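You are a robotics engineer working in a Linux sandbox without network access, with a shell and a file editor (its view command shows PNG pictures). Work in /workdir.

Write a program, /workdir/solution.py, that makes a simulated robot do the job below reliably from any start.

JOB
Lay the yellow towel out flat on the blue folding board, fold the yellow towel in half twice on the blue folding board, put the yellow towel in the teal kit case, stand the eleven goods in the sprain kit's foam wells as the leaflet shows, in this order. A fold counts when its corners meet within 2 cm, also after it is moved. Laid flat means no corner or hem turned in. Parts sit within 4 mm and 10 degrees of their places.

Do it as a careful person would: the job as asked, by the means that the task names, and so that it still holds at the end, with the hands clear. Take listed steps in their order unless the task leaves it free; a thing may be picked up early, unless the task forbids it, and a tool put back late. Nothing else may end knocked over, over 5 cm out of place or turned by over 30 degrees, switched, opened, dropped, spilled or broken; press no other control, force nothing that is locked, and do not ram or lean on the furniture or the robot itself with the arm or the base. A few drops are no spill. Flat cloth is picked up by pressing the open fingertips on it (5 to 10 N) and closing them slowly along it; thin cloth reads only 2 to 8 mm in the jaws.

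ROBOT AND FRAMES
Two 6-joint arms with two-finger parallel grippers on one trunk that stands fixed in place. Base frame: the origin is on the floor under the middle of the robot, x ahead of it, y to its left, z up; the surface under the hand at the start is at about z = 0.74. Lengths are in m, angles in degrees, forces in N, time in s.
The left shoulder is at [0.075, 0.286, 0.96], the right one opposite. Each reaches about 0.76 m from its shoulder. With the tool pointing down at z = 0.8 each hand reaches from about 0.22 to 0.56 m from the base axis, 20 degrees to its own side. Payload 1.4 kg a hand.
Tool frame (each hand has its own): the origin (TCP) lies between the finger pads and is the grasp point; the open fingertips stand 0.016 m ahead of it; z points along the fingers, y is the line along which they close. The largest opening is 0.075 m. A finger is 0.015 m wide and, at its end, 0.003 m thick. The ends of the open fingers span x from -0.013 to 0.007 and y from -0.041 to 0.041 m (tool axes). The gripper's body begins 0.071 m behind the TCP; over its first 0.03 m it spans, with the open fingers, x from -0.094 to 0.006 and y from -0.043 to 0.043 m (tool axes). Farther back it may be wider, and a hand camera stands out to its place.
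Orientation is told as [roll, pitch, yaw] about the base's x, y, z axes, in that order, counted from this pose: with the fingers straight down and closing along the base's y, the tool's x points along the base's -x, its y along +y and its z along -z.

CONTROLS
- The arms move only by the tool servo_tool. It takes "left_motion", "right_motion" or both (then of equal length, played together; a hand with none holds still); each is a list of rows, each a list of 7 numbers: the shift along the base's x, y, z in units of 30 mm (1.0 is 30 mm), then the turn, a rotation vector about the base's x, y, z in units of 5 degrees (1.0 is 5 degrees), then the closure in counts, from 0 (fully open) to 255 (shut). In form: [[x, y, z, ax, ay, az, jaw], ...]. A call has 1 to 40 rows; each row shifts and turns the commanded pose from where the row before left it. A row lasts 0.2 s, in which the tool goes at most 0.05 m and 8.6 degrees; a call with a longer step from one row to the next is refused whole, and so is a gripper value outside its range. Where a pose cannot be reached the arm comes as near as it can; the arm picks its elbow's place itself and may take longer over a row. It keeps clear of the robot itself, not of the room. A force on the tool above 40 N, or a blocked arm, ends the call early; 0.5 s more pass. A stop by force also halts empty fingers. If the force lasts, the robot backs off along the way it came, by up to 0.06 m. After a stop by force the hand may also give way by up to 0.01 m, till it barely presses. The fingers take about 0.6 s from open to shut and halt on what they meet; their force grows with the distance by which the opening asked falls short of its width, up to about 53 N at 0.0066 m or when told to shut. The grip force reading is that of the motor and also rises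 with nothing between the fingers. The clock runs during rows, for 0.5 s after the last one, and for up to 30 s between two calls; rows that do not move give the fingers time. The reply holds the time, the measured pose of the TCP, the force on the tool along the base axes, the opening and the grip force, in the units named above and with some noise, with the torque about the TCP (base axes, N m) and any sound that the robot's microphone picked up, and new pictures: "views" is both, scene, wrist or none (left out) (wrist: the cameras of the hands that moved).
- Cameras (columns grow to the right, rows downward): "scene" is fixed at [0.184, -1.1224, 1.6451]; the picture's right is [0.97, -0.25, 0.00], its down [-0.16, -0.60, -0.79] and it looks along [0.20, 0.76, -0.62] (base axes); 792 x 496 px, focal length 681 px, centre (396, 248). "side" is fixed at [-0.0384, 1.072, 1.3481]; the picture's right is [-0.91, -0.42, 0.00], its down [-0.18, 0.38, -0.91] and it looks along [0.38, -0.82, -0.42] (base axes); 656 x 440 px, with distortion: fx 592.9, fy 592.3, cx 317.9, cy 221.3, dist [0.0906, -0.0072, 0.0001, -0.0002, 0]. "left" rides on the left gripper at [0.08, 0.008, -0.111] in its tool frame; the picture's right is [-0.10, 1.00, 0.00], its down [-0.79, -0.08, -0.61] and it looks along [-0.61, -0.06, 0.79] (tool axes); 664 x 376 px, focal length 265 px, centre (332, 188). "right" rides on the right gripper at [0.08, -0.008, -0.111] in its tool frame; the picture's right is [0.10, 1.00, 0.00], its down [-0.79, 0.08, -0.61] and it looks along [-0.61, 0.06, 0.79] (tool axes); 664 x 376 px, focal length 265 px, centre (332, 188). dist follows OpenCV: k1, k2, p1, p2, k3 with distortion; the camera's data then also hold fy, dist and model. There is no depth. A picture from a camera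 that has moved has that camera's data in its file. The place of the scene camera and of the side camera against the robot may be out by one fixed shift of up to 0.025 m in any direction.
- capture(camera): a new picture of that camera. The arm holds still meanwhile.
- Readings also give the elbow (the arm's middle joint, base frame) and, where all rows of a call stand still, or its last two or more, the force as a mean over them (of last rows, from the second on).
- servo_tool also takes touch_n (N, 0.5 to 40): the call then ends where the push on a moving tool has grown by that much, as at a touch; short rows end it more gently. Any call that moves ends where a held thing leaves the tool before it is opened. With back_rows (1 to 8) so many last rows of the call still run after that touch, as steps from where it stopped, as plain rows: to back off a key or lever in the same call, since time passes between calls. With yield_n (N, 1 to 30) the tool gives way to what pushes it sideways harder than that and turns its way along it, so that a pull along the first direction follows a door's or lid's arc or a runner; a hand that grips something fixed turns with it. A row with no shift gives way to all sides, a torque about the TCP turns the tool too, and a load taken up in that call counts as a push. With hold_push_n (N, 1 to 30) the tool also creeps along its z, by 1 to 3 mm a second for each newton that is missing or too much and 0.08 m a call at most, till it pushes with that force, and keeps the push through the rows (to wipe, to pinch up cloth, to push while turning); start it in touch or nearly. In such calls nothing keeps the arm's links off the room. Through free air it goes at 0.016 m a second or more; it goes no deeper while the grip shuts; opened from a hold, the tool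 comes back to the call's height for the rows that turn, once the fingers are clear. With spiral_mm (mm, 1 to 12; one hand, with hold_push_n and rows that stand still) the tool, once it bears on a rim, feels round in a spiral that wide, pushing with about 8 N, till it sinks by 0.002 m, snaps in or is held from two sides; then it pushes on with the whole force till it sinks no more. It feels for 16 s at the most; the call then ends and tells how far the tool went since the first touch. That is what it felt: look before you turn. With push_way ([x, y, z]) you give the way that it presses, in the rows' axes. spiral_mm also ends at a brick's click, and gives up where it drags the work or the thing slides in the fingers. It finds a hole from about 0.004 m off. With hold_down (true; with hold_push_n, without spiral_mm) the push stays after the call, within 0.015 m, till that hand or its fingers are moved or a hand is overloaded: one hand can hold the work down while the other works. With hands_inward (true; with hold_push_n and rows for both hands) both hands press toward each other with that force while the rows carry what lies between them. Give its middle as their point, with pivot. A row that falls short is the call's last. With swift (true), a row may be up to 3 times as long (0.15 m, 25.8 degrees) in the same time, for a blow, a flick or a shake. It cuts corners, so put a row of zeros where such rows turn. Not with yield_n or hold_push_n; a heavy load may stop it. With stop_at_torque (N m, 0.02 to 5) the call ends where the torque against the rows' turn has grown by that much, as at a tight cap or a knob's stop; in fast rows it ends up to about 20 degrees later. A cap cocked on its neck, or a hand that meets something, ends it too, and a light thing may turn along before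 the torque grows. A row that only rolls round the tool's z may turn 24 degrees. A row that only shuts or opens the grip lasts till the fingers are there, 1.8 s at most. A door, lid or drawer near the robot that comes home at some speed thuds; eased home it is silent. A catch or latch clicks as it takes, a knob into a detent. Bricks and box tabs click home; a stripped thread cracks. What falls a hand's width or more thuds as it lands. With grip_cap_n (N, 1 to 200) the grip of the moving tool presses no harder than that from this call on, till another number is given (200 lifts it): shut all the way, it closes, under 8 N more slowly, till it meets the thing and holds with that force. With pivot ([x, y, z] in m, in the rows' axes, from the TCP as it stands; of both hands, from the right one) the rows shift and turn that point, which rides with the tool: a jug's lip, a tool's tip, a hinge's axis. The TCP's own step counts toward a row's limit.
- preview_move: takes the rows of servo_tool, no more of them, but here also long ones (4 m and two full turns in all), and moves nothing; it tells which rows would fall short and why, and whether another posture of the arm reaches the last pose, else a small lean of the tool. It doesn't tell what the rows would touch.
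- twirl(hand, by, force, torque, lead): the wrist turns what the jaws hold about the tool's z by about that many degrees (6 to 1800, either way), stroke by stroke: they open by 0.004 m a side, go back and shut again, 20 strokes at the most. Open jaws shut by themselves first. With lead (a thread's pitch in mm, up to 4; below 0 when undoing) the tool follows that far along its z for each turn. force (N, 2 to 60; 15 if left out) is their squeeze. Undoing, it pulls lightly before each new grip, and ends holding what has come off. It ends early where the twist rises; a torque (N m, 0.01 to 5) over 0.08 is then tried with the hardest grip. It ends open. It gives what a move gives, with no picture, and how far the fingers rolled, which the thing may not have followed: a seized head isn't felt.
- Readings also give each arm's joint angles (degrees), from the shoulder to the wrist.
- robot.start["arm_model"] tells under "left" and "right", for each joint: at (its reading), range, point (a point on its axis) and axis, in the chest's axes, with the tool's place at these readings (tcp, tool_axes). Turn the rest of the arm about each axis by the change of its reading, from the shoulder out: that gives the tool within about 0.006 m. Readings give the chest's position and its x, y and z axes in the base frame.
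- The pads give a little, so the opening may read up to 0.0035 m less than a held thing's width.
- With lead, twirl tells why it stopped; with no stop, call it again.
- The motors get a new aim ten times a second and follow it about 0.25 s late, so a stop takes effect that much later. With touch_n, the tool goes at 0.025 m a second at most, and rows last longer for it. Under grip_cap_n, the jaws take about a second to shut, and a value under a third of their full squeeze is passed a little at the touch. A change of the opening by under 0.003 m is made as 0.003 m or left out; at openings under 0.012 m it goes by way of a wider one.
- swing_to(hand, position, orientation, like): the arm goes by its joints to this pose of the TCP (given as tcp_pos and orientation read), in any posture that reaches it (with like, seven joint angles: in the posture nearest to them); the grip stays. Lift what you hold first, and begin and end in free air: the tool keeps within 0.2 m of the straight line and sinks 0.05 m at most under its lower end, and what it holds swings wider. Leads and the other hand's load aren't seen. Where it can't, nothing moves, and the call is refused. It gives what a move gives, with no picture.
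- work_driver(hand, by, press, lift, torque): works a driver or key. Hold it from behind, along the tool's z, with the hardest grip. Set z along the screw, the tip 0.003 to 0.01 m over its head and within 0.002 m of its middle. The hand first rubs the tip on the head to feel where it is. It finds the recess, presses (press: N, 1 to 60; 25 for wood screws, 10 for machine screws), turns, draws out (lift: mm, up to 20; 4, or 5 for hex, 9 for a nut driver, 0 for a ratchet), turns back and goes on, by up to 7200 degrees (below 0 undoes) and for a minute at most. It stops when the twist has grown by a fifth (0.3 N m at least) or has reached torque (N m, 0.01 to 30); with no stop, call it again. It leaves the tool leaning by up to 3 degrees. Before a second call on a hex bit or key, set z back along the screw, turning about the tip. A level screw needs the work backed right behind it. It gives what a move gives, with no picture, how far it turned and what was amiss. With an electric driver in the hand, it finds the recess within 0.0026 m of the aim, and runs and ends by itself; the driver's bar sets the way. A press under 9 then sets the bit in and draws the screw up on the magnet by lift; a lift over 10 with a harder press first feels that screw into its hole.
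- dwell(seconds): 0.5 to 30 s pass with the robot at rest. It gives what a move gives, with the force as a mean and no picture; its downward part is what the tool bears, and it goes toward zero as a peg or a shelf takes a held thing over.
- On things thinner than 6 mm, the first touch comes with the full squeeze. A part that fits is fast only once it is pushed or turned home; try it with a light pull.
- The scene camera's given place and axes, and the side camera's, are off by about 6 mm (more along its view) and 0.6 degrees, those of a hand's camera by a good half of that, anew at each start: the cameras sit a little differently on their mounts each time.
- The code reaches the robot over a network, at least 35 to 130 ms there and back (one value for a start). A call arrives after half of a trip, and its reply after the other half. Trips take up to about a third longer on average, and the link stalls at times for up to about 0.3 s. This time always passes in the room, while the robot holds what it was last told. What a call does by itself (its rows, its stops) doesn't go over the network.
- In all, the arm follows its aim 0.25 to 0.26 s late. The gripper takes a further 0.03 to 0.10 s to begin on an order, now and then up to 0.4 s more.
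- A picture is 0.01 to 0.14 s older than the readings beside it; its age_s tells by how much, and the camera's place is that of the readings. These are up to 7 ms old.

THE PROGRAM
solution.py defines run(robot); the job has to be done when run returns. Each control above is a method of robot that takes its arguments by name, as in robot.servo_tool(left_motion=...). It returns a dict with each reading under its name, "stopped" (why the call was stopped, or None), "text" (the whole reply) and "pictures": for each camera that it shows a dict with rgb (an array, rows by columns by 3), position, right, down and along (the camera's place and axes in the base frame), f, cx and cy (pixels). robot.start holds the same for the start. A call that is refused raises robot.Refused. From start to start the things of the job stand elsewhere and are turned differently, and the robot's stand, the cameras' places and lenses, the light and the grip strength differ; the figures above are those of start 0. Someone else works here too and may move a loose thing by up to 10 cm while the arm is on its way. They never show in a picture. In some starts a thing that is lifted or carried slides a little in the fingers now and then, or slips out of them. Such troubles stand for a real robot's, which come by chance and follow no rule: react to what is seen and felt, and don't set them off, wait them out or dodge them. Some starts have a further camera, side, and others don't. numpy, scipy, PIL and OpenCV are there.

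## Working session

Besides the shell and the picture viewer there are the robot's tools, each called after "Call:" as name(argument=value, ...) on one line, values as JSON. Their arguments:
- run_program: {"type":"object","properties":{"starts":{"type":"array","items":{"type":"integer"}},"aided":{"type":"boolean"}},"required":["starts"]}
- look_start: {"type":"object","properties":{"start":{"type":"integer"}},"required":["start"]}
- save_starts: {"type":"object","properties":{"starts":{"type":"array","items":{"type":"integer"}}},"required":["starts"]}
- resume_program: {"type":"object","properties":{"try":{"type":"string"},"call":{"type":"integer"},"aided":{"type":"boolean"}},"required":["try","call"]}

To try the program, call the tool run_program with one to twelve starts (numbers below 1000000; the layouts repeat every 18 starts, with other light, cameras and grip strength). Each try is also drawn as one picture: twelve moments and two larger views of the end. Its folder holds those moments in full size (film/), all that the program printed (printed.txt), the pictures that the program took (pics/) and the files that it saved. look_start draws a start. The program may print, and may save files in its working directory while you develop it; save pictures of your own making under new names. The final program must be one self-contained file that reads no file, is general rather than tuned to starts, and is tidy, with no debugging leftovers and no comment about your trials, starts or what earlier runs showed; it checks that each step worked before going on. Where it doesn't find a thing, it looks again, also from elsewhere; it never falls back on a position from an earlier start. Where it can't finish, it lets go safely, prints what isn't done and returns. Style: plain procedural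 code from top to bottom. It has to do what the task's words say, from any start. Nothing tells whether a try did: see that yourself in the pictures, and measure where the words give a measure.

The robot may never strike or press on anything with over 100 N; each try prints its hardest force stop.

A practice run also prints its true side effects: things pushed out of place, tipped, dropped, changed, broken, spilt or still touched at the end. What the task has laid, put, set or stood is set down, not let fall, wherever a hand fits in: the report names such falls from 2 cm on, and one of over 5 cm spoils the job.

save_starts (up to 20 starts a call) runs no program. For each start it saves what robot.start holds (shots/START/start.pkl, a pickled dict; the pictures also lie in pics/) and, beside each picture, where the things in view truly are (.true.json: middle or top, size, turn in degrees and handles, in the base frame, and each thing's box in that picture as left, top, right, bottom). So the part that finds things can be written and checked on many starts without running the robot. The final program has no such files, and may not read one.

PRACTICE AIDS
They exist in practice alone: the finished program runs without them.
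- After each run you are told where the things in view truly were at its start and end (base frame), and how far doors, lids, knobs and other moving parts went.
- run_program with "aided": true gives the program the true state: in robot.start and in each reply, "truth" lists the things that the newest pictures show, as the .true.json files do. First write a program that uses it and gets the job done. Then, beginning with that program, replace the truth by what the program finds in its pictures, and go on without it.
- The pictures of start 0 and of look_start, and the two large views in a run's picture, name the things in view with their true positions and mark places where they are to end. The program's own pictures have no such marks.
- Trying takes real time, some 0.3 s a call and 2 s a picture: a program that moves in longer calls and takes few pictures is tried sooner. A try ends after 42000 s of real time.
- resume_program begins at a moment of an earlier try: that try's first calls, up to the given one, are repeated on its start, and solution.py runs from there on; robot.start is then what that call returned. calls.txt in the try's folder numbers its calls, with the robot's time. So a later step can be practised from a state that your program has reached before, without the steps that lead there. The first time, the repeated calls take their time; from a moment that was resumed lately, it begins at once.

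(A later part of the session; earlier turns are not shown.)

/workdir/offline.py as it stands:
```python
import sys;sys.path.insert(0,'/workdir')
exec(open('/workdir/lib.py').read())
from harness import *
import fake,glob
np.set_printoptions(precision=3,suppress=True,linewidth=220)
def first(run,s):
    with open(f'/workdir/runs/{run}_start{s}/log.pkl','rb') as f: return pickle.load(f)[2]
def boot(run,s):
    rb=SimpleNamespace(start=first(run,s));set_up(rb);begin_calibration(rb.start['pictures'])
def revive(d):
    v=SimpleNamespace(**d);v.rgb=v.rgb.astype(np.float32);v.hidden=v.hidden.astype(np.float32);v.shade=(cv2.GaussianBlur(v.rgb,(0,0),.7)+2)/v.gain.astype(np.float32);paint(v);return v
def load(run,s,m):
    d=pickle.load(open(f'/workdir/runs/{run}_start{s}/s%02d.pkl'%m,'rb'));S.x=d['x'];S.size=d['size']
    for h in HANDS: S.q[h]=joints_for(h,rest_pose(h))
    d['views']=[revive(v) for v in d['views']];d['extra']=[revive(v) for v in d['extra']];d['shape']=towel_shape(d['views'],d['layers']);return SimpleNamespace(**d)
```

```bash
cd /workdir && cat src/e_towel.py
```

```text
# ------------------------------------------------------------------------------------ handling the towel

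BESIDE, PINCHED, TOWEL_TIME = 0.017, 0.031, 1800


def cloth_grip(hand, point, inward, width, depth, layers, turns=(-10, 10), heading=None, other=None):
    """How to pinch the cloth at some depth within a point; the outer finger dips beside an edge of so many layers."""
    dip = np.arcsin((0.001 + 0.0025 * layers) / width) if layers else 0.0
    turns, sides, tilts = combinations(np.linspace(*turns, 9) * DEG, [1, -1], np.arange(-40, 60, 2.5) * DEG)
    headings = inward + turns + sides * np.pi / 2
    axes = rot_z(headings) @ rot_x(-sides * dip) @ attitude(0, tilts)
    middles = at_height(point + depth * direction(inward + turns), BOARD_Z + 0.003 * max(layers, 1))
    cost = 2 * turns ** 2 + (tilts - 8 * DEG) ** 2 + (0 if heading is None else 0.2 * wrap(headings - heading) ** 2)
    pose, cost = easiest(hand, middles, axes, cost, width, S.q[OTHER[hand]] if other is None else other)
    inner = np.sign(pose[1][:2, 1] @ direction(inward))
    return SimpleNamespace(pose=pose, cost=cost, width=width, layers=layers, pin=FINGERTIPS + [0, inner * width / 2, 0],
                           inward=at_height(inner * pose[1][:2, 1], 0.0))


def corner_grips(choices):
    """How to pinch corners, each chosen with one of its two hems and a heading for the hand."""
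    grips = {}
    for hand in sorted(choices, reverse=True):
        corner, hem, heading = choices[hand]
        other = OTHER[hand]
        if other in choices:
            posture = joints_for(other, grips[other].pose if grips else rest_pose(other))
        else:
            posture = S.q[other]
        inward = heading_of(corner.hems[hem]) + (np.pi / 2, -np.pi / 2)[hem]
        grips[hand] = cloth_grip(hand, corner.point + BESIDE * corner.hems[hem], inward, 0.039, 0.0125, 1,
                                 ((-45, 10), (-10, 45))[hem], heading, posture)
        grips[hand].corner = corner.point
    return grips


def cost_of(grips):
    return sum(grip.cost for grip in grips.values())


def holds_cloth(hand):
    return 0.001 < opening(hand) < 0.04


def hover(grips):
    for hand in sorted(grips):
        if not np.isfinite(cost_of(grips)) or not travel(hand, shifted(grips[hand].pose, 0.075 * UP), grips[hand].width):
            raise Missed("the cloth is out of reach")


def press_and_close(grips):
    """Press the open fingertips on the cloth and close them slowly; notes in each grip where it took hold.

    At an edge the hand moves inward as it closes, so that the inner finger pins the cloth where it lies.
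    """
    glide({hand: [shifted(grip.pose, 0.035 * UP), shifted(grip.pose, 0.001 * UP)] for hand, grip in grips.items()},
          [0.025, 0.015], {hand: grip.width for hand, grip in grips.items()}, free=False)
    if "out of reach" in S.reply["text"]:
        raise Missed("the cloth is out of reach")
    bear_down(grips, 6)
    paths, widths, pushes = {}, {}, {}
    for hand, grip in grips.items():
        grip.spot = (tool_pose(hand)[0] + tool_pose(hand)[1] @ grip.pin)[:2]
        widths[hand] = np.linspace(opening(hand), 0, int(grip.width / 0.0048))
        slides = (opening(hand) - np.maximum(widths[hand] - 0.003, 0.0035 * grip.layers)) / 2 * (grip.layers > 0)
        paths[hand] = S.q[hand] + np.outer(slides, turns_for(hand, grip.inward))
        pushes[hand] = 1.5 * grip.inward - 6 * UP
    if not follow(paths, widths, pushes=pushes, hold_push_n=7, push_way=[0, 0, -1]):
        work_jaws({hand: np.zeros(2) for hand in grips}, free=False)
    for hand, grip in grips.items():
        grip.shut, grip.tip, grip.heading = tool_pose(hand), tip_of(hand), heading_now(hand)


def pinch(grips):
    """Take hold of the cloth and lift it a little; a hand that closes on nothing tries again farther in."""
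    if not np.isfinite(cost_of(grips)):
        raise Missed("the cloth is out of reach")
    empty = grips
    for _ in range(3):
        press_and_close(empty)
        empty = {hand: grip for hand, grip in empty.items() if not holds_cloth(hand)}
        for grip in empty.values():
            grip.pose = shifted(grip.pose, 0.007 * grip.inward)
        if not empty:
            break
    else:
        raise Missed("the fingers closed on nothing")
    lifts = {}
    for hand, grip in grips.items():
        slack = 0.004 * unit(tip_of(OTHER[hand]) - tip_of(hand)) * (S.jaw[OTHER[hand]] == 0)
        lifts[hand] = [shifted(grip.shut, slack + at_height(0.6 * (grip.spot - grip.tip[:2]), 0.035))]
    carry_cloth(lifts, 0.015)


def carry_cloth(plans, stride):
    """Move the hands through their poses, making sure that they keep hold of the cloth."""
    done = pursue(paths_through(plans, stride))
    if not all(holds_cloth(hand) for hand in plans):
        raise Missed("the towel slipped")
    if not done:
        raise Missed("the arm was stopped")


def pinch_corners(choices):
    """Pinch corners after a close look at them; gives the grips."""
    hover(corner_grips(choices))
    seen = {hand: look_again(hand, choice[0]) for hand, choice in choices.items()}
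    if any(seen[hand] is None and choices[hand][0].clean for hand in choices):
        raise Missed("the corner is not where it was")
    for hand, (corner, *_) in choices.items():
        if seen[hand]:
            corner.point, corner.hems = seen[hand].point, (seen[hand] if seen[hand].clean else corner).hems
    grips = corner_grips(choices)
    pinch(grips)
    return grips


def lead(ways, stride=0.03):
    """Lead the fingertips of one hand or both, with the cloth, through stops; gives their last poses."""
    plans = {}
    for hand, stops in ways.items():
        plans[hand], costs = zip(*[pose_for_tip(hand, *stop) for stop in stops])
        if not np.isfinite(costs).all():
            raise Missed("the towel's way is out of reach")
    carry_cloth(plans, stride)
    return {hand: poses[-1] for hand, poses in plans.items()}


def let_go(hands, sweep=(0, 0)):
    """Open the fingers and draw them off the cloth, sweeping its hem outward."""
    away = at_height(sweep, 0.0)
    steps = np.array([(0, 0, 0.008), (0.05, 0.001, 0.016), (0.12, 0.002, 0.024), (0.2, 0.004, 0.032),
                      (0.3, 0.006, 0.04), (0.5, 0.006, 0.04), (0.75, 0.007, 0.04), (0.95, 0.012, 0.04),
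                      (1, 0.028, 0.04), (0.9, 0.05, 0.04), (0.7, 0.075, 0.04), (0.6, 0.09, 0.04)])
    paths = {hand: [joints_for(hand, shifted(tool_pose(hand), share * away + (z + slant * width / 2) * UP))
                    for share, z, width in steps]
             for hand in hands for slant in [max(abs(np.sin(roll_now(hand))) - 0.1, 0)]}
    pursue(paths, {hand: np.clip(opening(hand), 0.004, 0.03) + steps[:, 2] for hand in hands})


def give_up_grips():
    """Set down on the board whatever the hands still hold of the towel."""
    tips = {hand: tip_of(hand) for hand in HANDS if S.jaw[hand] == 0 and holds_cloth(hand)}
    if not tips:
        return
    middle, plans = np.mean(list(tips.values()), 0), {}
    room = BOARD_HALF - (0.1 if middle[2] > BOARD_Z + 0.06 else 0.02)
    shift = np.clip(middle[:2], S.x[BOARD][:2] - room, S.x[BOARD][:2] + room) - middle[:2]
    for hand, tip in tips.items():
        stops = [pose_for_tip(hand, at_height(tip[:2] + shift, z), heading_now(hand)) for z in (tip[2], BOARD_Z + 0.025)]
        plans[hand] = [pose if np.isfinite(cost) else tool_pose(hand) for pose, cost in stops]
    glide(plans, 0.025)
    let_go(tips)


def lay_out(ends, headings, way, length, drag, low=0.022, tilt=10 * DEG):
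    """Let the cloth hang from the hands, then draw it along `way` over the board till they are at their ends."""
    ways = {}
    for hand, end in ends.items():
        stops = [(length + drag - 0.04, length + 0.03), (length + drag, length + 0.03),
                 (length + drag - 0.025, length), (0.045, low + 0.025), (0, low)]
        ways[hand] = [(at_height(end - back * direction(way), BOARD_Z + z), headings[hand], 0,
                       tilt if hand == "right" else 10 * DEG) for back, z in stops]
        first = 0.75 * tip_of(hand) + 0.25 * ways[hand][0][0]
        ways[hand].insert(0, (at_height(first, BOARD_Z + 0.55 * length), heading_now(hand)))
    return lead(ways, [0.03, 0.035, 0.015, 0.015, 0.025, 0.02])


# --------------------------------------------------------------------------------- laying the towel flat

def on_board(points, margin):
    return outside_box(to_frame(S.x[BOARD], points), BOARD_HALF).max() < margin


def near_right(depth):
    """Where the near right corner of a towel of this depth lies best for both arms."""
    near, right = S.x[BOARD][:2] - BOARD_HALF
    return np.array([np.clip(0.266, near + 0.018, near + 2 * BOARD_HALF[0] - depth - 0.006), right + 0.02])


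def lay_sheet(span, hem, headings):
    """Lay the towel, held beside the ends of a hem this long, from the near side of the board to the far side."""
    depth = TOWEL_SIDES[int(hem < TOWEL_SIDES.mean() - 0.004)]
    end = near_right(depth) + [depth - PINCHED, (TOWEL_SIDES.sum() - depth - span) / 2 + 0.01]
    settle(lay_out({"right": end, "left": end + [0, span - 0.006]}, headings, 0, depth - PINCHED, 0.04), 0.004)
    let_go(HANDS, (0.03, 0))


def pick_up(shape):
    """Pinch the towel with the left hand: a little way along a hem from a corner, or at the very end of a bundle."""
    middle, S.picks = shape.outline.mean(0), S.picks + 1
    away = shape.outline - middle
    scores = norm(away) + 0.02 * unit(away) @ direction(2.4 * S.picks) - 0.4 * S.bundled * away[:, 1]
    start = outermost(shape, scores)
    inset, layers, turn = (0.012, 1, 30) if S.bundled else (0.028, 0, 80)
    spots = [point + inset * unit(middle - point) for point in [start.point, *shape.outline[np.argsort(-scores)[::10]]]]
    if start.clean and not S.bundled:
        spots[:0] = [start.point + 0.07 * start.hems[i] + 0.024 * start.hems[1 - i] for i in np.roll((0, 1), S.picks)]
    S.bundled = False
    for spot in spots + [middle]:
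        local = to_frame(S.x[CASE], spot)
        if outside_box(local, CASE_HALF) > 0.035 or outside_box(local - BAY_MIDDLE, BAY_HALF) < -0.035:
            grips = {"left": cloth_grip("left", spot, heading_of(middle - spot), 0.037, 0, layers, (-turn, turn), 0)}
            if np.isfinite(cost_of(grips)):
                hover(grips)
                seen = towel_shape(shape.views + [look("left")])
                if seen is None or seen.spread < 0.75 * shape.spread:
                    raise Missed("the towel has been moved")
                return pinch(grips)
    raise Missed("the towel is out of reach")


def draw_tail():
    """Draw the towel out over the board with the left hand so that a corner trails; gives a choice for pinching that."""
    line, length, height = near_right(0.2) + [0.085, 0.035], 0.335, 0.385
    for _ in range(2):
        park("right")
        lay_out({"left": line + [0, length]}, {"left": 0}, np.pi / 2, height, 0.06)
        held = tip_of("left")[:2]
        shape = survey_towel("right", patch(line + [0, 0.04], 0.1), wanted=lambda points: points[:, 1] < line[1] + 0.14)
        tail = outermost(shape, norm(shape.outline - held))
        length = norm(tail.point - held) - 0.015
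        height, S.bundled = length + 0.035, length < 0.235
        if S.bundled:
            raise Missed("the towel hangs too short")
        choice = min(({"right": (tail, hem, None)} for hem in (0, 1)), key=lambda each: cost_of(corner_grips(each)))
        if cost_of(corner_grips(choice)) < 3:
            break
    return choice


def unfurl(shape):
    """Get from a heap to two neighbouring corners: the one that trails, and the one that hangs lowest beside it."""
    pick_up(shape)
    span = norm(pinch_corners(draw_tail())["right"].spot - tip_of("left")[:2])
    end = near_right(0.2) + [0.02, 0.025]
    lay_out({"right": end, "left": end + [0, span - 0.004]}, {"right": 30 * DEG, "left": 0}, np.pi, 0.22, 0.05,
            0.016, 35 * DEG)
    let_go(["left"])
    shape = survey_towel("left", patch(end + [0.17, span / 2], 0.12), wanted=lambda points: points[:, 0] > end[0] + 0.1)
    apex = outermost(shape, shape.outline[:, 0])
    grip = pinch_corners({"left": (apex, 1, heading_of(apex.hems[1]) + np.pi)})["left"]
    span = np.clip(norm(grip.spot - tip_of("right")[:2]), *TOWEL_SIDES - 0.05)
    lay_sheet(span, span + 0.035, {"right": 10 * DEG, "left": 90 * DEG})


def hems_of(shape):
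    """The pairs of corners with a hem between them, and their flaws; of a well spread towel also the rough sides."""
    corners = [corner for corner in corners_of(shape) if corner.clean]
    hems = [(a, b, 0) for a, b in zip(corners, corners[1:] + corners[:1])
            if TOWEL_SIDES[0] - 0.035 < norm(a.point - b.point) < TOWEL_SIDES[1] + 0.012 and bulge(shape, a, b) < 0.025]
    for i in range(4 * int(shape.spread > 0.7)):
        ends = [four_corners(shape)[j] for j in (i - 1, i)]
        side, flaws = ends[1].point - ends[0].point, bulge(shape, *ends) / 0.02 + sum(not end.clean for end in ends)
        for end, along, hem in zip(ends, (unit(side), -unit(side)), (0, 1)):
            if not end.clean:
                end.point = end.point + along * np.clip(0.6 * (norm(side) - 0.23), 0, 0.035)
                end.hems[hem] = along
        if 0.19 < norm(side) < TOWEL_SIDES[1] + 0.02 and flaws < 4:
            hems.append((*ends, 2 + flaws))
    return hems


def best_hem(shape):
    """The hem that the hands can best take, as a choice of corner for each hand."""
    best, choice = np.inf, None
    for a, b, flaws in hems_of(shape):
        for pair in ({"left": (a, 0), "right": (b, 1)}, {"left": (b, 1), "right": (a, 0)}):
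            way = heading_of(pair["left"][0].point - pair["right"][0].point)
            if abs(wrap(way - np.pi / 2)) < 105 * DEG:
                pair = {hand: (*pair[hand], way) for hand in HANDS}
                cost = cost_of(corner_grips(pair)) + wrap(way - np.pi / 2) ** 2 + flaws
                if cost < best:
                    best, choice = cost, pair
    return choice


def spread_out(shape):
    """Bring the towel nearer to lying flat: lay it anew by one of its hems if one shows, else unfurl it."""
    choice = best_hem(shape) if shape.spread > 0.6 and S.relaid < 4 else None
    S.relaid = S.relaid + 1 if choice else 0
    if choice:
        left, right = map(pinch_corners(choice).get, HANDS)
        lay_sheet(norm(left.spot - right.spot), norm(left.corner - right.corner), dict.fromkeys(HANDS, np.pi / 2))
    else:
        unfurl(shape)
    return patch(near_right(0.285) + 0.14, 0.15)


def near_corners(corners):
    way = heading_of(corners[3].point - corners[0].point)
    return {"right": (corners[0], 1, way), "left": (corners[3], 0, way)}


def ready_to_fold(shape):
    """Whether the towel lies flat, on the board, and where the hands can fold it."""
    corners = four_corners(shape)
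    points = np.array([corner.point for corner in corners])
    far_end = at_height(points[1] + [-PINCHED, BESIDE], BOARD_Z + 0.014)
    return (lies_flat(shape) and on_board(points, 0.007) and abs(heading_of(points[1] - points[0])) < 20 * DEG
            and cost_of(corner_grips(near_corners(corners))) < 3 and pose_for_tip("right", far_end, np.pi / 2)[1] < 2)


# ------------------------------------------------------------------------------------- folding the towel

def bow(grips, goals, layers, offset, shares, heights):
    """Lead pinched corners along part of the bow over to their goals; gives the hands' last poses."""
    way = heading_of(sum(goals[hand].point - grip.corner for hand, grip in grips.items()))
    starts = {hand: grip.spot for hand, grip in grips.items()}
    ends = {hand: from_frame(np.r_[goals[hand].point, way],
                             to_frame(np.r_[grip.corner, way], grip.spot) * [-1, 1] + offset)
            for hand, grip in grips.items()}
    if len(grips) == 2:
        excess = max(norm(ends["left"] - ends["right"]) - norm(starts["left"] - starts["right"]) + 0.003, 0)
        for hand in HANDS:
            starts[hand] = starts[hand] - SIDE[hand] * 0.004 * direction(way + np.pi / 2)
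            ends[hand] = ends[hand] - SIDE[hand] * excess / 2 * direction(way + np.pi / 2)
    high = np.mean([norm(ends[hand] - starts[hand]) for hand in grips]) / 2 + 0.007 * layers - 0.009
    ways = {}
    for hand, grip in grips.items():
        turn = np.clip(2 * wrap(way - np.pi / 2 - grip.heading, np.pi), -0.4, 0.4)
        ways[hand] = [(at_height(starts[hand] + share * (ends[hand] - starts[hand]),
                                 BOARD_Z + max(height * high, 0.016 + 0.009 * layers)), grip.heading + share * turn)
                      for share, height in zip(shares, heights)]
    return lead(ways, 0.02)


def flip(grips, goals, layers, offset):
    """Carry the pinched corners over and lay them on their goals, with an offset onward and to the left."""
    way = heading_of(sum(goals[hand].point - grip.corner for hand, grip in grips.items()))
    bow(grips, goals, layers, offset, (0.15, 0.32, 0.52), (0.55, 0.85, 1))
    for hand, goal in goals.items():
        frame = np.r_[goal.point, way]
        shift = to_frame(frame, (look_again(hand, goal, layers, 0.035) or goal).point) * [1, hand == "left"]
        goal.point = from_frame(frame, shift * (0.75 if norm(shift) < 0.008 else 1))
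    poses = bow(grips, goals, layers, offset, (0.7, 0.87, 0.96, 1), (0.88, 0.58, 0.36, 0))
    settle(poses, 0.002)
    carry_cloth({hand: [shifted(pose, -0.011 * UP)] for hand, pose in poses.items()}, 0.006)
    let_go(grips, (0.035 * layers - 0.005) * direction(way))


def first_fold(shape):
    """Fold the near hem onto the far one, with a hand beside each corner."""
    corners = four_corners(shape)
    sides = sides_of(corners)
    S.size = TOWEL_SIDES if sides[0] + sides[2] < sides[1] + sides[3] else TOWEL_SIDES[::-1]
    flip(pinch_corners(near_corners(corners)), {"right": corners[1], "left": corners[2]}, 1, (0.001, 0.008))
    return patch(shape.outline.mean(0) + [0.07, 0], (0.08, 0.16))


def pinch_right_side(shape, beside, layers, width):
    """Pinch all layers on the right side, some way from the far corner; gives the towel's shape and the grip."""
    for close_look in (True, False):
        far = np.r_[outer_corner(shape, 1).point, long_way(shape)]
        local = to_frame(far, shape.outline)
        edge = from_frame(far, (local[np.abs(local[:, 1] - beside) < 0.012, 0].min(initial=0.02), beside))
        grip = cloth_grip("left", edge, far[2], width, width / 2 - 0.001 - 0.001 * layers, layers)
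        if close_look:
            hover({"left": grip})
            before, shape = shape, towel_shape(shape.views + [look("left")], layers)
            if shape is None or shape.spread < 0.8 * before.spread:
                raise Missed("the towel has been moved")
    grip.corner = far[:2]
    pinch({"left": grip})
    if opening("left") < 0.0058:
        carry_cloth({"left": [shifted(grip.shut, at_height(grip.spot - grip.tip[:2], 0.008))]}, 0.015)
        let_go(["left"], -0.06 * grip.inward)
        raise Missed("the fingers did not take all layers")
    return shape, grip


def second_fold(shape):
    """Fold the strip's right end onto its left end."""
    shape, grip = pinch_right_side(shape, 0.052, 2, 0.052)
    flip({"left": grip}, {"left": outer_corner(shape, 2)}, 2, (-0.003, 0))
    return patch(shape.outline.mean(0) + [0, 0.07], 0.085)


def put_in_case(shape):
    """Take the folded towel by the middle of its crease and draw it over the rim into the case's bay."""
    find_case("right")
    park("right")
    shape, grip = pinch_right_side(shape, S.size[0] / 4, 4, 0.058)
    lying = np.r_[shape.outline.mean(0), long_way(shape) - np.pi / 2]
    spot = to_frame(lying, grip.spot) - [0, 0.012]
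    for stops in ([(0.2, 0.045)], [(0.13, 0.06), (0.07, 0.055), (0.02, 0.04), (0, 0.028)]):
        look("scene")
        bay = np.r_[from_frame(S.x[CASE], BAY_MIDDLE), S.x[CASE][2]]
        lead({"left": [(at_height(from_frame(bay, spot + [0, back]), BOARD_Z + z), grip.heading + bay[2] - lying[2])
                       for back, z in stops]}, 0.017)
    let_go(["left"], -0.015 * direction(bay[2] + np.pi / 2))
    return patch(bay[:2], 0.1)


def has_reached(stage, shape):
    """Whether the towel lies flat (0), folded once (1), folded twice (2), or so folded in the case (3)."""
    if stage < 1:
        return stage < 0 or ready_to_fold(shape)
    if stage < 3:
        return folded_as(shape, S.size / [2, stage], 0.022) and on_board(shape.outline, 0.015)
    in_bay = outside_box(to_frame(S.x[CASE], shape.outline) - BAY_MIDDLE, BAY_HALF).max() < 0.003
    return folded_as(shape, S.size / 2, 0.022) and in_bay


def pack_towel():
    """Look at the towel and take the next step with it, starting over where a step has gone wrong."""
    S.picks, S.relaid, S.bundled = 0, 0, False
    stages, layers, points, begun = [-1], 1, patch(near_right(0.285) + 0.14, 0.15), S.reply["clock"]
    while S.reply["clock"] - begun < TOWEL_TIME:
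        park("right")
        shape = survey_towel("left", points, layers)
        hoped = [stages[-1] + 1] + [stages[-1]] * (len(set(stages[-3:])) > 1) + [-1]
        stage = next(each for each in hoped if has_reached(each, shape))
        if stage == 3:
            return
        stages.append(stage)
        try:
            points = (spread_out, first_fold, second_fold, put_in_case)[stage + 1](shape)
            layers = (1, 2, 4, 4)[stage + 1]
        except Missed:
            give_up_grips()
            points, layers = patch(shape.outline.mean(0), 0.14), (1, 1, 2, 4)[stage + 1]
    raise Stuck("the towel does not come to lie neatly")
```

```bash
cd /workdir && cat tmp/h3.py; cat tmp/h1.py; cat towdev.py; cat solution.py
```

```text
import sys;sys.path.insert(0,'/workdir');sys.path.insert(0,'/workdir/tmp')
from h2 import *
def top_corner(view,corner,layers,thr=.062):
    frame,step=np.r_[corner.point,corner.axis],.001
    grid=level_grid((-.035,-.035),.05,step)
    uv=project(view,at_height(from_frame(frame,grid),BOARD_Z+.006*layers-.003))
    yellow=(sample(view.yellow,uv)>.5)
    light=sample(view.shade[...,:2].sum(2),uv)*yellow
    light/=np.median(light[yellow])
    seen=grow(in_sight(view,uv),-2)
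    scores=[]
    for side in (0,1):
        rise=np.clip(np.roll(light,1,side)-np.roll(light,-1,side),-.12,.12)*seen
        best=np.zeros_like(rise)
        for slope in np.linspace(-.3,.3,9):
            kernel=np.zeros((71,71),np.float32)
            along=np.arange(2,35)
            kernel[35+np.round(slope*along).astype(int),35-along]=1/len(along)
            best=np.maximum(best,cv2.filter2D(rise.astype(np.float32),-1,kernel.T if side else kernel,borderType=cv2.BORDER_CONSTANT))
        scores.append(best)
    both=np.minimum(*scores)
    total=scores[0]+scores[1]
    peaks=(both>thr)&(total==ndimage.maximum_filter(total,5))
    if not peaks.any(): return None,None,0
    pts=grid[peaks];k=pts.sum(1).argmin()
    return pts[k],pts,both[peaks][k]
if __name__=='__main__':
    sel=[o for o in D if o['tag']==sys.argv[1] and o['run'] in sys.argv[2].split(',')][int(sys.argv[3]):][:35]
    tiles=[]
    for o in sel:
        v=revive(o['view']);p,pts,sc=top_corner(v,SimpleNamespace(**o),o['layers']);im=crop(o)
        if p is not None:
            for q in pts: cv2.circle(im,(int((.02-q[1])/.0005),int((.02-q[0])/.0005)),1,(0,255,255),-1)
            cv2.circle(im,(int((.02-p[1])/.0005),int((.02-p[0])/.0005)),5,(0,255,255),1)
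        cv2.putText(im,'%.3f'%sc,(150,12),0,.4,(255,255,0));tiles.append(im)
    n=7
    while len(tiles)%n: tiles.append(np.zeros_like(tiles[0]))
    cv2.imwrite('/workdir/tmp/a.png',np.vstack([np.hstack(tiles[i:i+n]) for i in range(0,len(tiles),n)])[...,::-1])
import sys;sys.path.insert(0,'/workdir')
from offline import *
import re
out=[]
for run in sys.argv[1:]:
  for dd in sorted(glob.glob(f'/workdir/runs/{run}_start*'),key=lambda s:int(s.split('start')[-1])):
    s=int(dd.split('start')[-1]);boot(run,s)
    for l in open(dd+'/dev.txt'):
        m=re.match(r'\[(L2|L4|bay) m(\d+)',l)
        if not m: continue
        try: d=load(run,s,int(m[2]))
        except Exception as e: continue
        for v,i in zip(d.extra,(2,1)):
            c=outer_corner(d.shape,i)
            for k in ('warm','cool','light','blue','teal','bare','pale','foamy','likeness'): pass
            out.append(dict(run=run,s=s,m=int(m[2]),tag=m[1],i=i,point=c.point,axis=c.axis,C=np.array(d.T['own_corners']),layers=d.layers,view={k:(getattr(v,k).astype(np.uint8) if k in('rgb','hidden') else getattr(v,k)) for k in('camera','rgb','pose','f','centre','hidden','gain','located')},x=S.x.copy()))
pickle.dump(out,open('/workdir/tmp/hems.pkl','wb'));print(len(out),[(t,sum(o['tag']==t for o in out)) for t in('L2','L4','bay')])
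# dev wrappers for the towel: log every survey / pinch / miss with the truth. Logging never raises.
import re,contextlib
LIMIT=[85*60]
@contextlib.contextmanager
def safe():
    try: yield
    except Exception: P('DEVERR',traceback.format_exc()[-300:].replace('\n',' '))
def slim(v): return dict(camera=v.camera,rgb=v.rgb.astype(np.uint8),pose=v.pose,f=v.f,centre=v.centre,hidden=v.hidden>0,located=getattr(v,'located',0),gain=(cv2.GaussianBlur(v.rgb,(0,0),.7)[100,300]+2)/v.shade[100,300])
def xygap():
    C=corners_true();D=norm((C[:,None]-C)[...,:2])*1000;return np.sort(D[np.triu_indices(4,1)]).round().astype(int)
def CT(): return ((corners_true()-[0,0,.746])*1000).round().astype(int).tolist()
def wrapper(name):
    def deco(f):
        old=globals()[name];globals()[name]=lambda *a,**k:f(old,*a,**k)
    return deco
DEV=SimpleNamespace(stage=-1,n=0,flip=None,mid=[])
@wrapper('survey_towel')
def _(old,hand,points,layers=1,wanted=None):
    if wanted is None and layers==1 and time.time()-S.robot.t0>LIMIT[0]: raise Stuck('dev time')
    shape=old(hand,points,layers,wanted)
    with safe():
        T=true_towel();NOTE[0]+=1;tag=('tail' if hand=='right' else 'apex') if wanted else 'bay' if layers==4 and shape.outline[:,1].mean()<S.x[BOARD][1]-.2 else 'L%d'%layers
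        r=cv2.minAreaRect(shape.outline.astype(np.float32))
        P('\n[%s m%d c%d t%d r%d sp%.2f/%s v%s]'%(tag,NOTE[0],S.robot.n,S.reply['clock'],(time.time()-S.robot.t0)/60,shape.spread,T['lies_open'],''.join(str(int(v.located)) for v in shape.views)),*((xygap()[[1,5]],CT(),np.round(r[1],3)) if layers>1 else ()))
        cv2.imwrite('m%02d.png'%NOTE[0],map_image(shape,[c.point for c in corners_of(shape) if c.clean],T,'%d.%d %s %s'%(start_no(),NOTE[0],tag,T['lies_open']))[...,::-1])
        if wanted is None:
            extra=[]
            if layers>1 and shape.spread<.6 and DEV.__dict__.get('extras',True):
                for i in (2,1)[:1+(layers==2)]:
                    c=four_corners(shape)[i].point
                    with safe(): extra.append(slim(look_at('left',at_height(patch(c,.04),BOARD_Z+.015),BOARD_Z+.085,[])))
            pickle.dump(dict(views=[slim(v) for v in shape.views],extra=extra,T=T,x=S.x,layers=layers,size=getattr(S,'size',None)),open('s%02d.pkl'%NOTE[0],'wb'));snapshot('snap%03d.pkl'%S.robot.n) if layers>1 or shape.spread>.94 else 0
    return shape
@wrapper('press_and_close')
def _(old,grips):
    old(grips)
    with safe(): P('close',*['%s %.1f t%d s%d,%d z%d'%(h[0],opening(h)*1000,np.arccos(-g.pose[1][2,2])/DEG,*to_frame(np.r_[g.spot,heading_of(g.inward)],g.tip)*1000,(g.tip[2]-BOARD_Z)*1000) for h,g in grips.items()])
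@wrapper('pinch')
def _(old,grips):
    with safe(): P('before',CT())
    old(grips)
    with safe(): S.robot.capture(camera='scene');P('after',CT());P('held',*['%s %.1f d%s'%(h[0],opening(h)*1000,np.sort((norm(corners_true()-tip_of(h))*1000).round().astype(int))[:2]) for h in grips])
@wrapper('give_up_grips')
def _(old):
    DEV.flip=None
    with safe():
        if sys.exc_info()[1]: P('MISSED',sys.exc_info()[1],(S.reply['stopped'] or '')[:70],re.findall(r'out of reach[^\n]*',S.reply['text'])[:1],[opening(h) for h in HANDS])
    old()
@wrapper('flip')
def _(old,grips,goals,layers,offset):
    with safe(): P('flip',layers,[(h[0],(g.corner*1000).round(),((g.spot-g.corner)*1000).round(),(goals[h].point*1000).round()) for h,g in grips.items()])
    DEV.flip=goals;DEV.mid=[];old(grips,goals,layers,offset)
@wrapper('let_go')
def _(old,hands,sweep=(0,0)):
    if DEV.flip:
        with safe(): vs=[slim(make_view(c,S.robot.capture(camera=c)['pictures'][c])) for c in ['scene',*hands]];pickle.dump(dict(views=vs,T=true_towel(),x=S.x,tools={h:tool_pose(h) for h in HANDS}),open('e%02d.pkl'%NOTE[0],'wb'))
        with safe(): P('end',[(h[0],(tip_of(h)*1000).round(),(DEV.flip[h].point*1000).round()) for h in hands if h in DEV.flip],CT())
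        P('mid',DEV.mid);DEV.flip=None
    old(hands,sweep)
@wrapper('look_again')
def _(old,hand,corner,layers=1,within=.03):
    r=old(hand,corner,layers,within)
    with safe():
        if DEV.flip: pickle.dump(dict(view=slim(DEV.view),T=true_towel(),x=S.x,goal=corner.point,tool=tool_pose(hand)),open('k%02d%s%d.pkl'%(NOTE[0],hand[0],len(DEV.mid)),'wb'))
    with safe():
        if DEV.flip: DEV.mid.append((hand[0],r and (r.point*1000).round().tolist(),CT()))
    return r
@wrapper('look')
def _(old,camera):
    DEV.view=old(camera);return DEV.view
import sys,os;sys.path.insert(0,'/workdir')
for f in ('lib','devlib','towdev','gooddev'): exec(open('/workdir/%s.py'%f).read())
job=run
def run(robot):
    try: job(Rec(robot));P('\nDONE')
    except Exception: P(traceback.format_exc()[-500:])
```

```bash
cd /workdir && cat src/f_goods_sight.py
```

```text
# -------------------------------------------------------------------------------------- seeing the goods
# A good has a kind, a foot (the middle of its underside) and axes, of which z runs from its foot to its top.
# Its pose is found by moving a coloured model of it until that covers the most pixels of the same colours.

# Each kind's profile from the middle of its foot to that of its top: share of its width, height, colour so far.
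PROFILES = {
    "bandage": [(0.89, 0, "beige"), (0.99, 0.003, "beige"), (0.98, 0.0153, "beige"), (0.98, 0.0342, "navy"),
                (0.98, 0.048, "beige"), (0.88, 0.05, "beige"), (0, 0.05, "beige")],
    "jar": [(0.93, 0, "green"), (0.99, 0.002, "green"), (0.97, 0.0395, "green"), (0, 0.041, "green")],
    "can": [(1.01, 0.0035, "white"), (1.01, 0.0638, "blue"), (0.9, 0.087, "white"), (0, 0.09, "white")],
    "roll": [(0.65, 0, "brown"), (1, 0, "white"), (1, 0.024, "grey"), (0.65, 0.025, "white"), (0, 0.025, "brown")],
    "box": [(0.98, 0, "red"), (0.97, 0.0548, "red"), (0, 0.055, "red")],
    "vial": [(0.9, 0, "pink"), (1.02, 0.012, "pink"), (1, 0.034, "pink"), (0.85, 0.0415, "pink"),
             (0.64, 0.051, "white"), (0, 0.052, "white")],
}
TOWEL_TOP = 0.775
MAIN_COLOUR = {"bandage": "beige", "jar": "green", "can": "blue", "roll": "brown", "box": "red", "vial": "pink"}

# Each colour's ranges of warmth, coolness and light, the mix of red, green and blue that measures it, and its weight.
COLOURS = {
    "beige": ((0.08, 0.26), (-0.22, -0.06), (0.12, 1.1), (1, 0, -1), 1),
    "navy": ((-0.7, 0.05), (0.22, 0.9), (0.0, 0.4), (-1, 0, 1), 0.7),
    "green": ((-2, -0.07), (-1.2, -0.03), (0.08, 1.1), (-0.5, 1, -0.5), 1),
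    "blue": ((-2, -0.3), (0.38, 1.5), (0.08, 0.8), (0, -1, 1), 1),
    "brown": ((0.1, 0.6), (-0.9, -0.18), (0.0, 0.6), (1, 0, -0.9), 1),
    "red": ((0.45, 2), (-0.6, 0.06), (0.05, 0.9), (1, -1, 0), 1),
    "pink": ((0.2, 0.85), (0.08, 0.5), (0.1, 1.1), (1, -1, 0), 1),
    "white": ((-0.08, 0.04), (0.03, 0.11), (0.25, 2), None, 0.3),
    "grey": ((-0.15, 0.06), (-0.05, 0.115), (0.15, 0.76), None, 0.3),
}


def half_size(kind):
    radius, height = GOODS[kind]
    return np.r_[BOX_HALF if kind == "box" else (radius, radius), height / 2]


def girth(kind, angles):
    """Points round a good's cross-section."""
    around = direction(angles)
    return around / (np.abs(around).max(-1, keepdims=True) if kind == "box" else 1) * half_size(kind)[:2]


def outline_points(kind):
    """Points round a good's foot and top, in its axes."""
    return np.vstack([at_height(girth(kind, np.arange(16) * np.pi / 8), z) for z in (0.0, GOODS[kind][1])])


def middle_of(good):
    return good.foot + good.axes[:, 2] * GOODS[good.kind][1] / 2


@cache
def surface(kind, step):
    """For each part of a good its colour, points all over it, and the outward area that each point stands for."""
    parts, start = [], np.zeros(2)
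    for *end, colour in PROFILES[kind]:
        size = half_size(kind)[:2].mean()
        count = int(np.pi * (start[0] + end[0]) * size * norm((end - start) * [size, 1]) / step ** 2) + 8
        along, angles = (np.arange(count)[:, None] + 0.5) / count, np.arange(count) * 2.39996
        points, beside, ahead = (at_height(spot[:, :1] * girth(kind, angles + turn), spot[:, 1])
                                 for shift, turn in ((0, 0), (0, 1e-4), (1e-4, 0))
                                 for spot in [start + (along + shift) * (end - start)])
        areas = np.cross(beside - points, ahead - points) * 2e8 * np.pi / count
        parts.append((colour, points, areas * COLOURS[colour][4]))
        start = np.array(end)
    return parts


def pixels_in(view, colour):
    ranges = zip((view.warm, view.cool, view.light), COLOURS[colour])
    return np.all([(values > low) & (values < high) for values, (low, high) in ranges], 0)


def hulls_of(mask):
    filled = mask.astype(np.uint8)
    for outline in cv2.findContours(filled, cv2.RETR_EXTERNAL, cv2.CHAIN_APPROX_SIMPLE)[0]:
        cv2.fillConvexPoly(filled, cv2.convexHull(outline), 1)
    return filled > 0


def likeness(view, colour):
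    """From 1 where a picture shows a colour to -1 where it does not, passing 0 halfway across each edge."""
    if colour not in view.likeness:
        own, mix = pixels_in(view, colour), COLOURS[colour][3]
        if colour == "brown":
            own = hulls_of(own | grow(own, 8) & (view.light < 0.2) & (view.cool < -0.01) & (view.warm > -0.02))
        like = 2.0 * own - 1
        if mix:
            amount = view.shade @ np.float32(mix)
            peak = cv2.dilate(amount * own, np.ones((7, 7)))
            like = np.where(own & grow(own, -2), 1, np.clip(4 * amount / np.maximum(peak, 1e-6) - 2, -1, 1))
            like[(peak <= 0) | (amount > 1.3 * peak)] = -1
        like, haze = (cv2.GaussianBlur(like.astype(np.float32), (0, 0), blur) for blur in (0.8, 3))
        view.likeness[colour] = np.dstack([like, np.ones_like(like), like - haze])
    return view.likeness[colour]


def covered_by(view, goods, margin):
    return grow(np.any([np.zeros(view.hidden.shape)] + [silhouette(view, good) for good in goods], 0), margin)


def evidence(view, good):
    """What a picture tells about each of a good's colours, leaving out what other goods hide or mimic."""
    others = [other for other in S.goods if other is not good]
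    before = [other for other in others if norm(middle_of(other) - view.pose[0]) < norm(middle_of(good) - view.pose[0])]
    alike = covered_by(view, [other for other in others if other.kind == good.kind], 2) & ~covered_by(view, [good], -2)
    free = ~covered_by(view, before, 2) & ~alike & (view.hidden == 0)
    free[[0, -1]] = free[:, [0, -1]] = False
    return {colour: likeness(view, colour) * free[..., None] for *_, colour in PROFILES[good.kind]}


def coverage(good, feet, axes, view, maps, step):
    """For many poses: the pixels that agree less those that don't, those seen, the edges that agree, all pixels."""
    totals = np.zeros((len(feet), 4))
    sunk = FOAM_Z if outside_box(to_frame(S.x[CASE], good.foot), CASE_HALF) < 0 else 0
    cameras, alongs = ((view.pose[0] - feet)[:, None] @ axes)[:, 0], view.pose[1][:, 2] @ axes
    for colour, points, areas in surface(good.kind, step):
        facing = np.maximum(cameras @ areas.T - (points * areas).sum(1), 0)
        points, facing = points[facing.any(0)], facing[:, facing.any(0)]
        spots = feet[:, None] + points @ axes.transpose(0, 2, 1)
        depths = np.maximum(alongs @ points.T - (cameras * alongs).sum(1, keepdims=True), 0.03)
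        pixels = facing * view.f ** 2 / depths ** 3 * np.clip((spots[..., 2] - sunk) / 0.002 + 0.5, 0, 1)
        totals += np.c_[(pixels[:, None] @ sample(maps[colour], project(view, spots)))[:, 0], pixels.sum(1)]
    return totals


def agreement(good, view):
    """What share of a good is in a picture's sight, and how well that matches the picture."""
    totals = coverage(good, good.foot[None], good.axes[None], view, evidence(view, good), 0.004)[0]
    return totals[1] / (totals[3] + 1e-6), totals[0] / (totals[1] + 0.05 * totals[3] + 1e-6)


def fit_good(good, views, shifts, turns=(), pivot=None):
    """Where pictures show a good, given some likely shifts and turns about a pivot, and how well it matches there."""
    freedoms = np.array([np.r_[shift, 0, 0, 0] for shift in shifts] + [np.r_[0, 0, 0, turn] for turn in turns])
    maps, pivot = [evidence(view, good) for view in views], middle_of(good) if pivot is None else pivot
    mean, root, chance = np.zeros(len(freedoms)), np.eye(len(freedoms)), np.random.default_rng(0)
    step = 0.0012 * 1.5 ** int(np.log(max(min(norm(good.foot - view.pose[0]) for view in views) / 0.15, 1)) / 0.4)

    def judge(amounts, step):
        moves = amounts @ freedoms
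        turn = Rotation.from_rotvec(moves[:, 3:]).as_matrix()
        feet, axes = pivot + moves[:, :3] + turn @ (good.foot - pivot), turn @ good.axes
        return feet, axes, np.array([coverage(good, feet, axes, *each, step) for each in zip(views, maps)])

    for rounds in range(12):
        steps = chance.normal(size=(8 * len(mean) + 8, len(mean))) @ root
        trials = mean + np.vstack([steps, -steps])
        totals = judge(trials, step * (2 if rounds < 6 else 1))[2]
        scores = totals @ ([1, 0, 0.5, 0] if rounds < 3 else [0.1, 0, 2, 0])
        scores = (scores / (0.2 * np.sqrt(totals[..., 3].mean(1, keepdims=True)) + 1)).sum(0)
        best = trials[np.argsort(2.5 * np.log1p(trials ** 2 / 4).sum(1) - scores)[:len(trials) // 5]]
        root = np.linalg.cholesky(0.25 * root.T @ root + 0.75 * (best - mean).T @ (best - mean) / len(best)).T
        mean = best.mean(0)
    feet, axes, totals = judge(mean[None], step)
    shares = totals[:, 0] / (totals[:, 0, 3:] + 1e-6)
    return SimpleNamespace(kind=good.kind, foot=feet[0], axes=axes[0], shown=shares[:, 1].max(),
                           match=shares[:, 0].sum() / (shares[:, 1].sum() + 0.05))


def ground_under(points):
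    """The height of the table, the board, the case or the towel in it."""
    local = to_frame(S.x[CASE], points)
    outside = outside_box(local, CASE_HALF)
    ground = np.where(outside_box(to_frame(S.x[BOARD], points), BOARD_HALF) < 0.003, BOARD_Z, TABLE_Z)
    ground = np.where(outside < 0.003, np.where(outside > -0.007, RIM_Z, FOAM_Z), ground)
    return np.where(outside_box(local - BAY_MIDDLE, BAY_HALF) < -0.015, TOWEL_TOP, ground)


def resting(kind, xy, heading, lying):
    """A good that stands at a spot (0), or lies there on its broad (1) or narrow (2) side, its top toward a heading."""
    axes, half = rot_z(heading) @ rot_y((lying > 0) * np.pi / 2) @ rot_z((lying == 1) * np.pi / 2), half_size(kind)
    middle = at_height(xy, ground_under(xy) + half[2 - lying])
    return SimpleNamespace(kind=kind, foot=middle - half[2] * axes[:, 2], axes=axes)


def posture_of(good):
    lying = 2 - np.abs(good.axes[2]).argmax()
    return lying if good.kind == "box" else min(lying, 1)


def stands(good):
    return good.axes[2, 2] > np.cos(8 * DEG)


def fit_resting(good, view, spread, turn):
    """Where a picture shows a good that keeps its posture on level ground."""
    turns = [turn * UP] * (good.kind == "box" or not stands(good))
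    seen = fit_good(good, [view], np.diag([spread, spread, 0.0007]), turns)
    seen.foot[2], seen.distance = good.foot[2], norm(middle_of(seen) - view.pose[0])
    return seen


def stands_out(good, view):
    """Whether a good shows against the table, the board or the case, unlike a picture or a thing in the room."""
    body = silhouette(view, good)
    around = grow(body, 7) & ~grow(body, 3) & ~covered_by(view, S.goods, 2) & (view.hidden == 0)
    table = (np.abs(view.warm) < 0.05) & (np.abs(view.cool + 0.01) < 0.04) & (view.light > 0.45)
    return (pixels_in(view, MAIN_COLOUR[good.kind])[around].sum() < 0.3 * around.sum()
            and (ground_under(middle_of(good)) > TABLE_Z or table[around].sum() > 0.35 * around.sum()))


def best_posture(kind, view, uv, postures):
    """The good that best explains a picture round a pixel, of those that rest in one of these ways."""
    seen = []
    for lying in postures:
        level = half_size(kind)[2 - lying] * (2 if kind == "roll" and not lying else 1)
        xy = on_level(view, uv, ground_under(on_level(view, uv, TABLE_Z + level)) + level)[:2]
        headings = np.arange(3 if kind == "box" else 6 if lying else 1) * np.pi / 3
        seen += [fit_resting(resting(kind, xy, heading, lying), view, 0.007, 0.5) for heading in headings]
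    return max(seen, key=lambda good: good.match)


def doubt_posture(good, seen, view):
    """Where a good matches a picture poorly, the other way of resting that matches it clearly better, if any."""
    if seen.match < (0.86 if good.kind == "box" else 0.68):
        goods, now = S.goods, posture_of(good)
        forget(good)
        other = best_posture(good.kind, view, project(view, middle_of(seen)),
                             [lying for lying in range(3 if good.kind == "box" else 2) if lying != now])
        S.goods = goods
        return other if other.match > max(seen.match + 0.09, 0.45) and other.shown > 0.6 else None


def good_in_patch(view, kind, uv, may_lie):
    """The standing or lying good that best explains a patch of its main colour, if there is one."""
    radius, height = GOODS[kind]
    spot = on_level(view, uv.mean(0), TABLE_Z + height / 2)
    area = len(uv) * (norm(spot - view.pose[0]) / view.f) ** 2 / (2 * radius * (0.008 if kind == "roll" else height))
    if norm(spot - view.pose[0]) > 0.65 or not 0.05 < area < 8 or outside_box(spot[:2] - [0.48, -0.05], [0.4, 0.65]) > 0:
        return None
    seen = best_posture(kind, view, uv.mean(0), [0])
    seen = may_lie and doubt_posture(seen, seen, view) or seen
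    return seen if seen.match > 0.35 and seen.shown > 0.6 and stands_out(seen, view) else None


def forget(good):
    S.goods = [other for other in S.goods if other is not good]


def see_goods(view, fallen=()):
    """Bring the loose goods up to date with a picture: move those it shows, drop those it lacks, add new ones."""
    for good in sorted(S.goods, key=lambda good: norm(good.foot - view.pose[0])):
        distance = norm(middle_of(good) - view.pose[0])
        if good.well is None and distance < max(1.5 * good.distance, 0.3) and agreement(good, view)[0] > 0.4:
            seen = fit_resting(good, view, 0.005 + 0.01 * distance, 0.15)
            other = doubt_posture(good, seen, view) if norm((good.foot - tip_of("right"))[:2]) < 0.04 else None
            if other or seen.match < 0.3 and seen.shown > 0.5:
                forget(good)
                S.goods += [SimpleNamespace(well=None, shifted=False, **vars(other))] if other else []
            elif seen.match > 0.3 and distance < max(good.distance, 0.2):
                vars(good).update(vars(seen))
    for kind, colour in MAIN_COLOUR.items():
        own = pixels_in(view, colour) & ~view.yellow & (view.hidden == 0) & ~covered_by(view, S.goods, 5)
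        patches, count = ndimage.label(grow(grow(grow(own, -1), 5 if kind == "bandage" else 3), -1))
        for label in np.flatnonzero(np.bincount(patches.ravel())[1:] > 12) + 1:
            seen = good_in_patch(view, kind, pixels_of(patches == label), kind in fallen)
            if seen and all(norm(middle_of(good) - middle_of(seen)) > 0.018 + 0.02 * seen.distance for good in S.goods):
                S.goods.append(SimpleNamespace(well=None, shifted=False, **vars(seen)))
```

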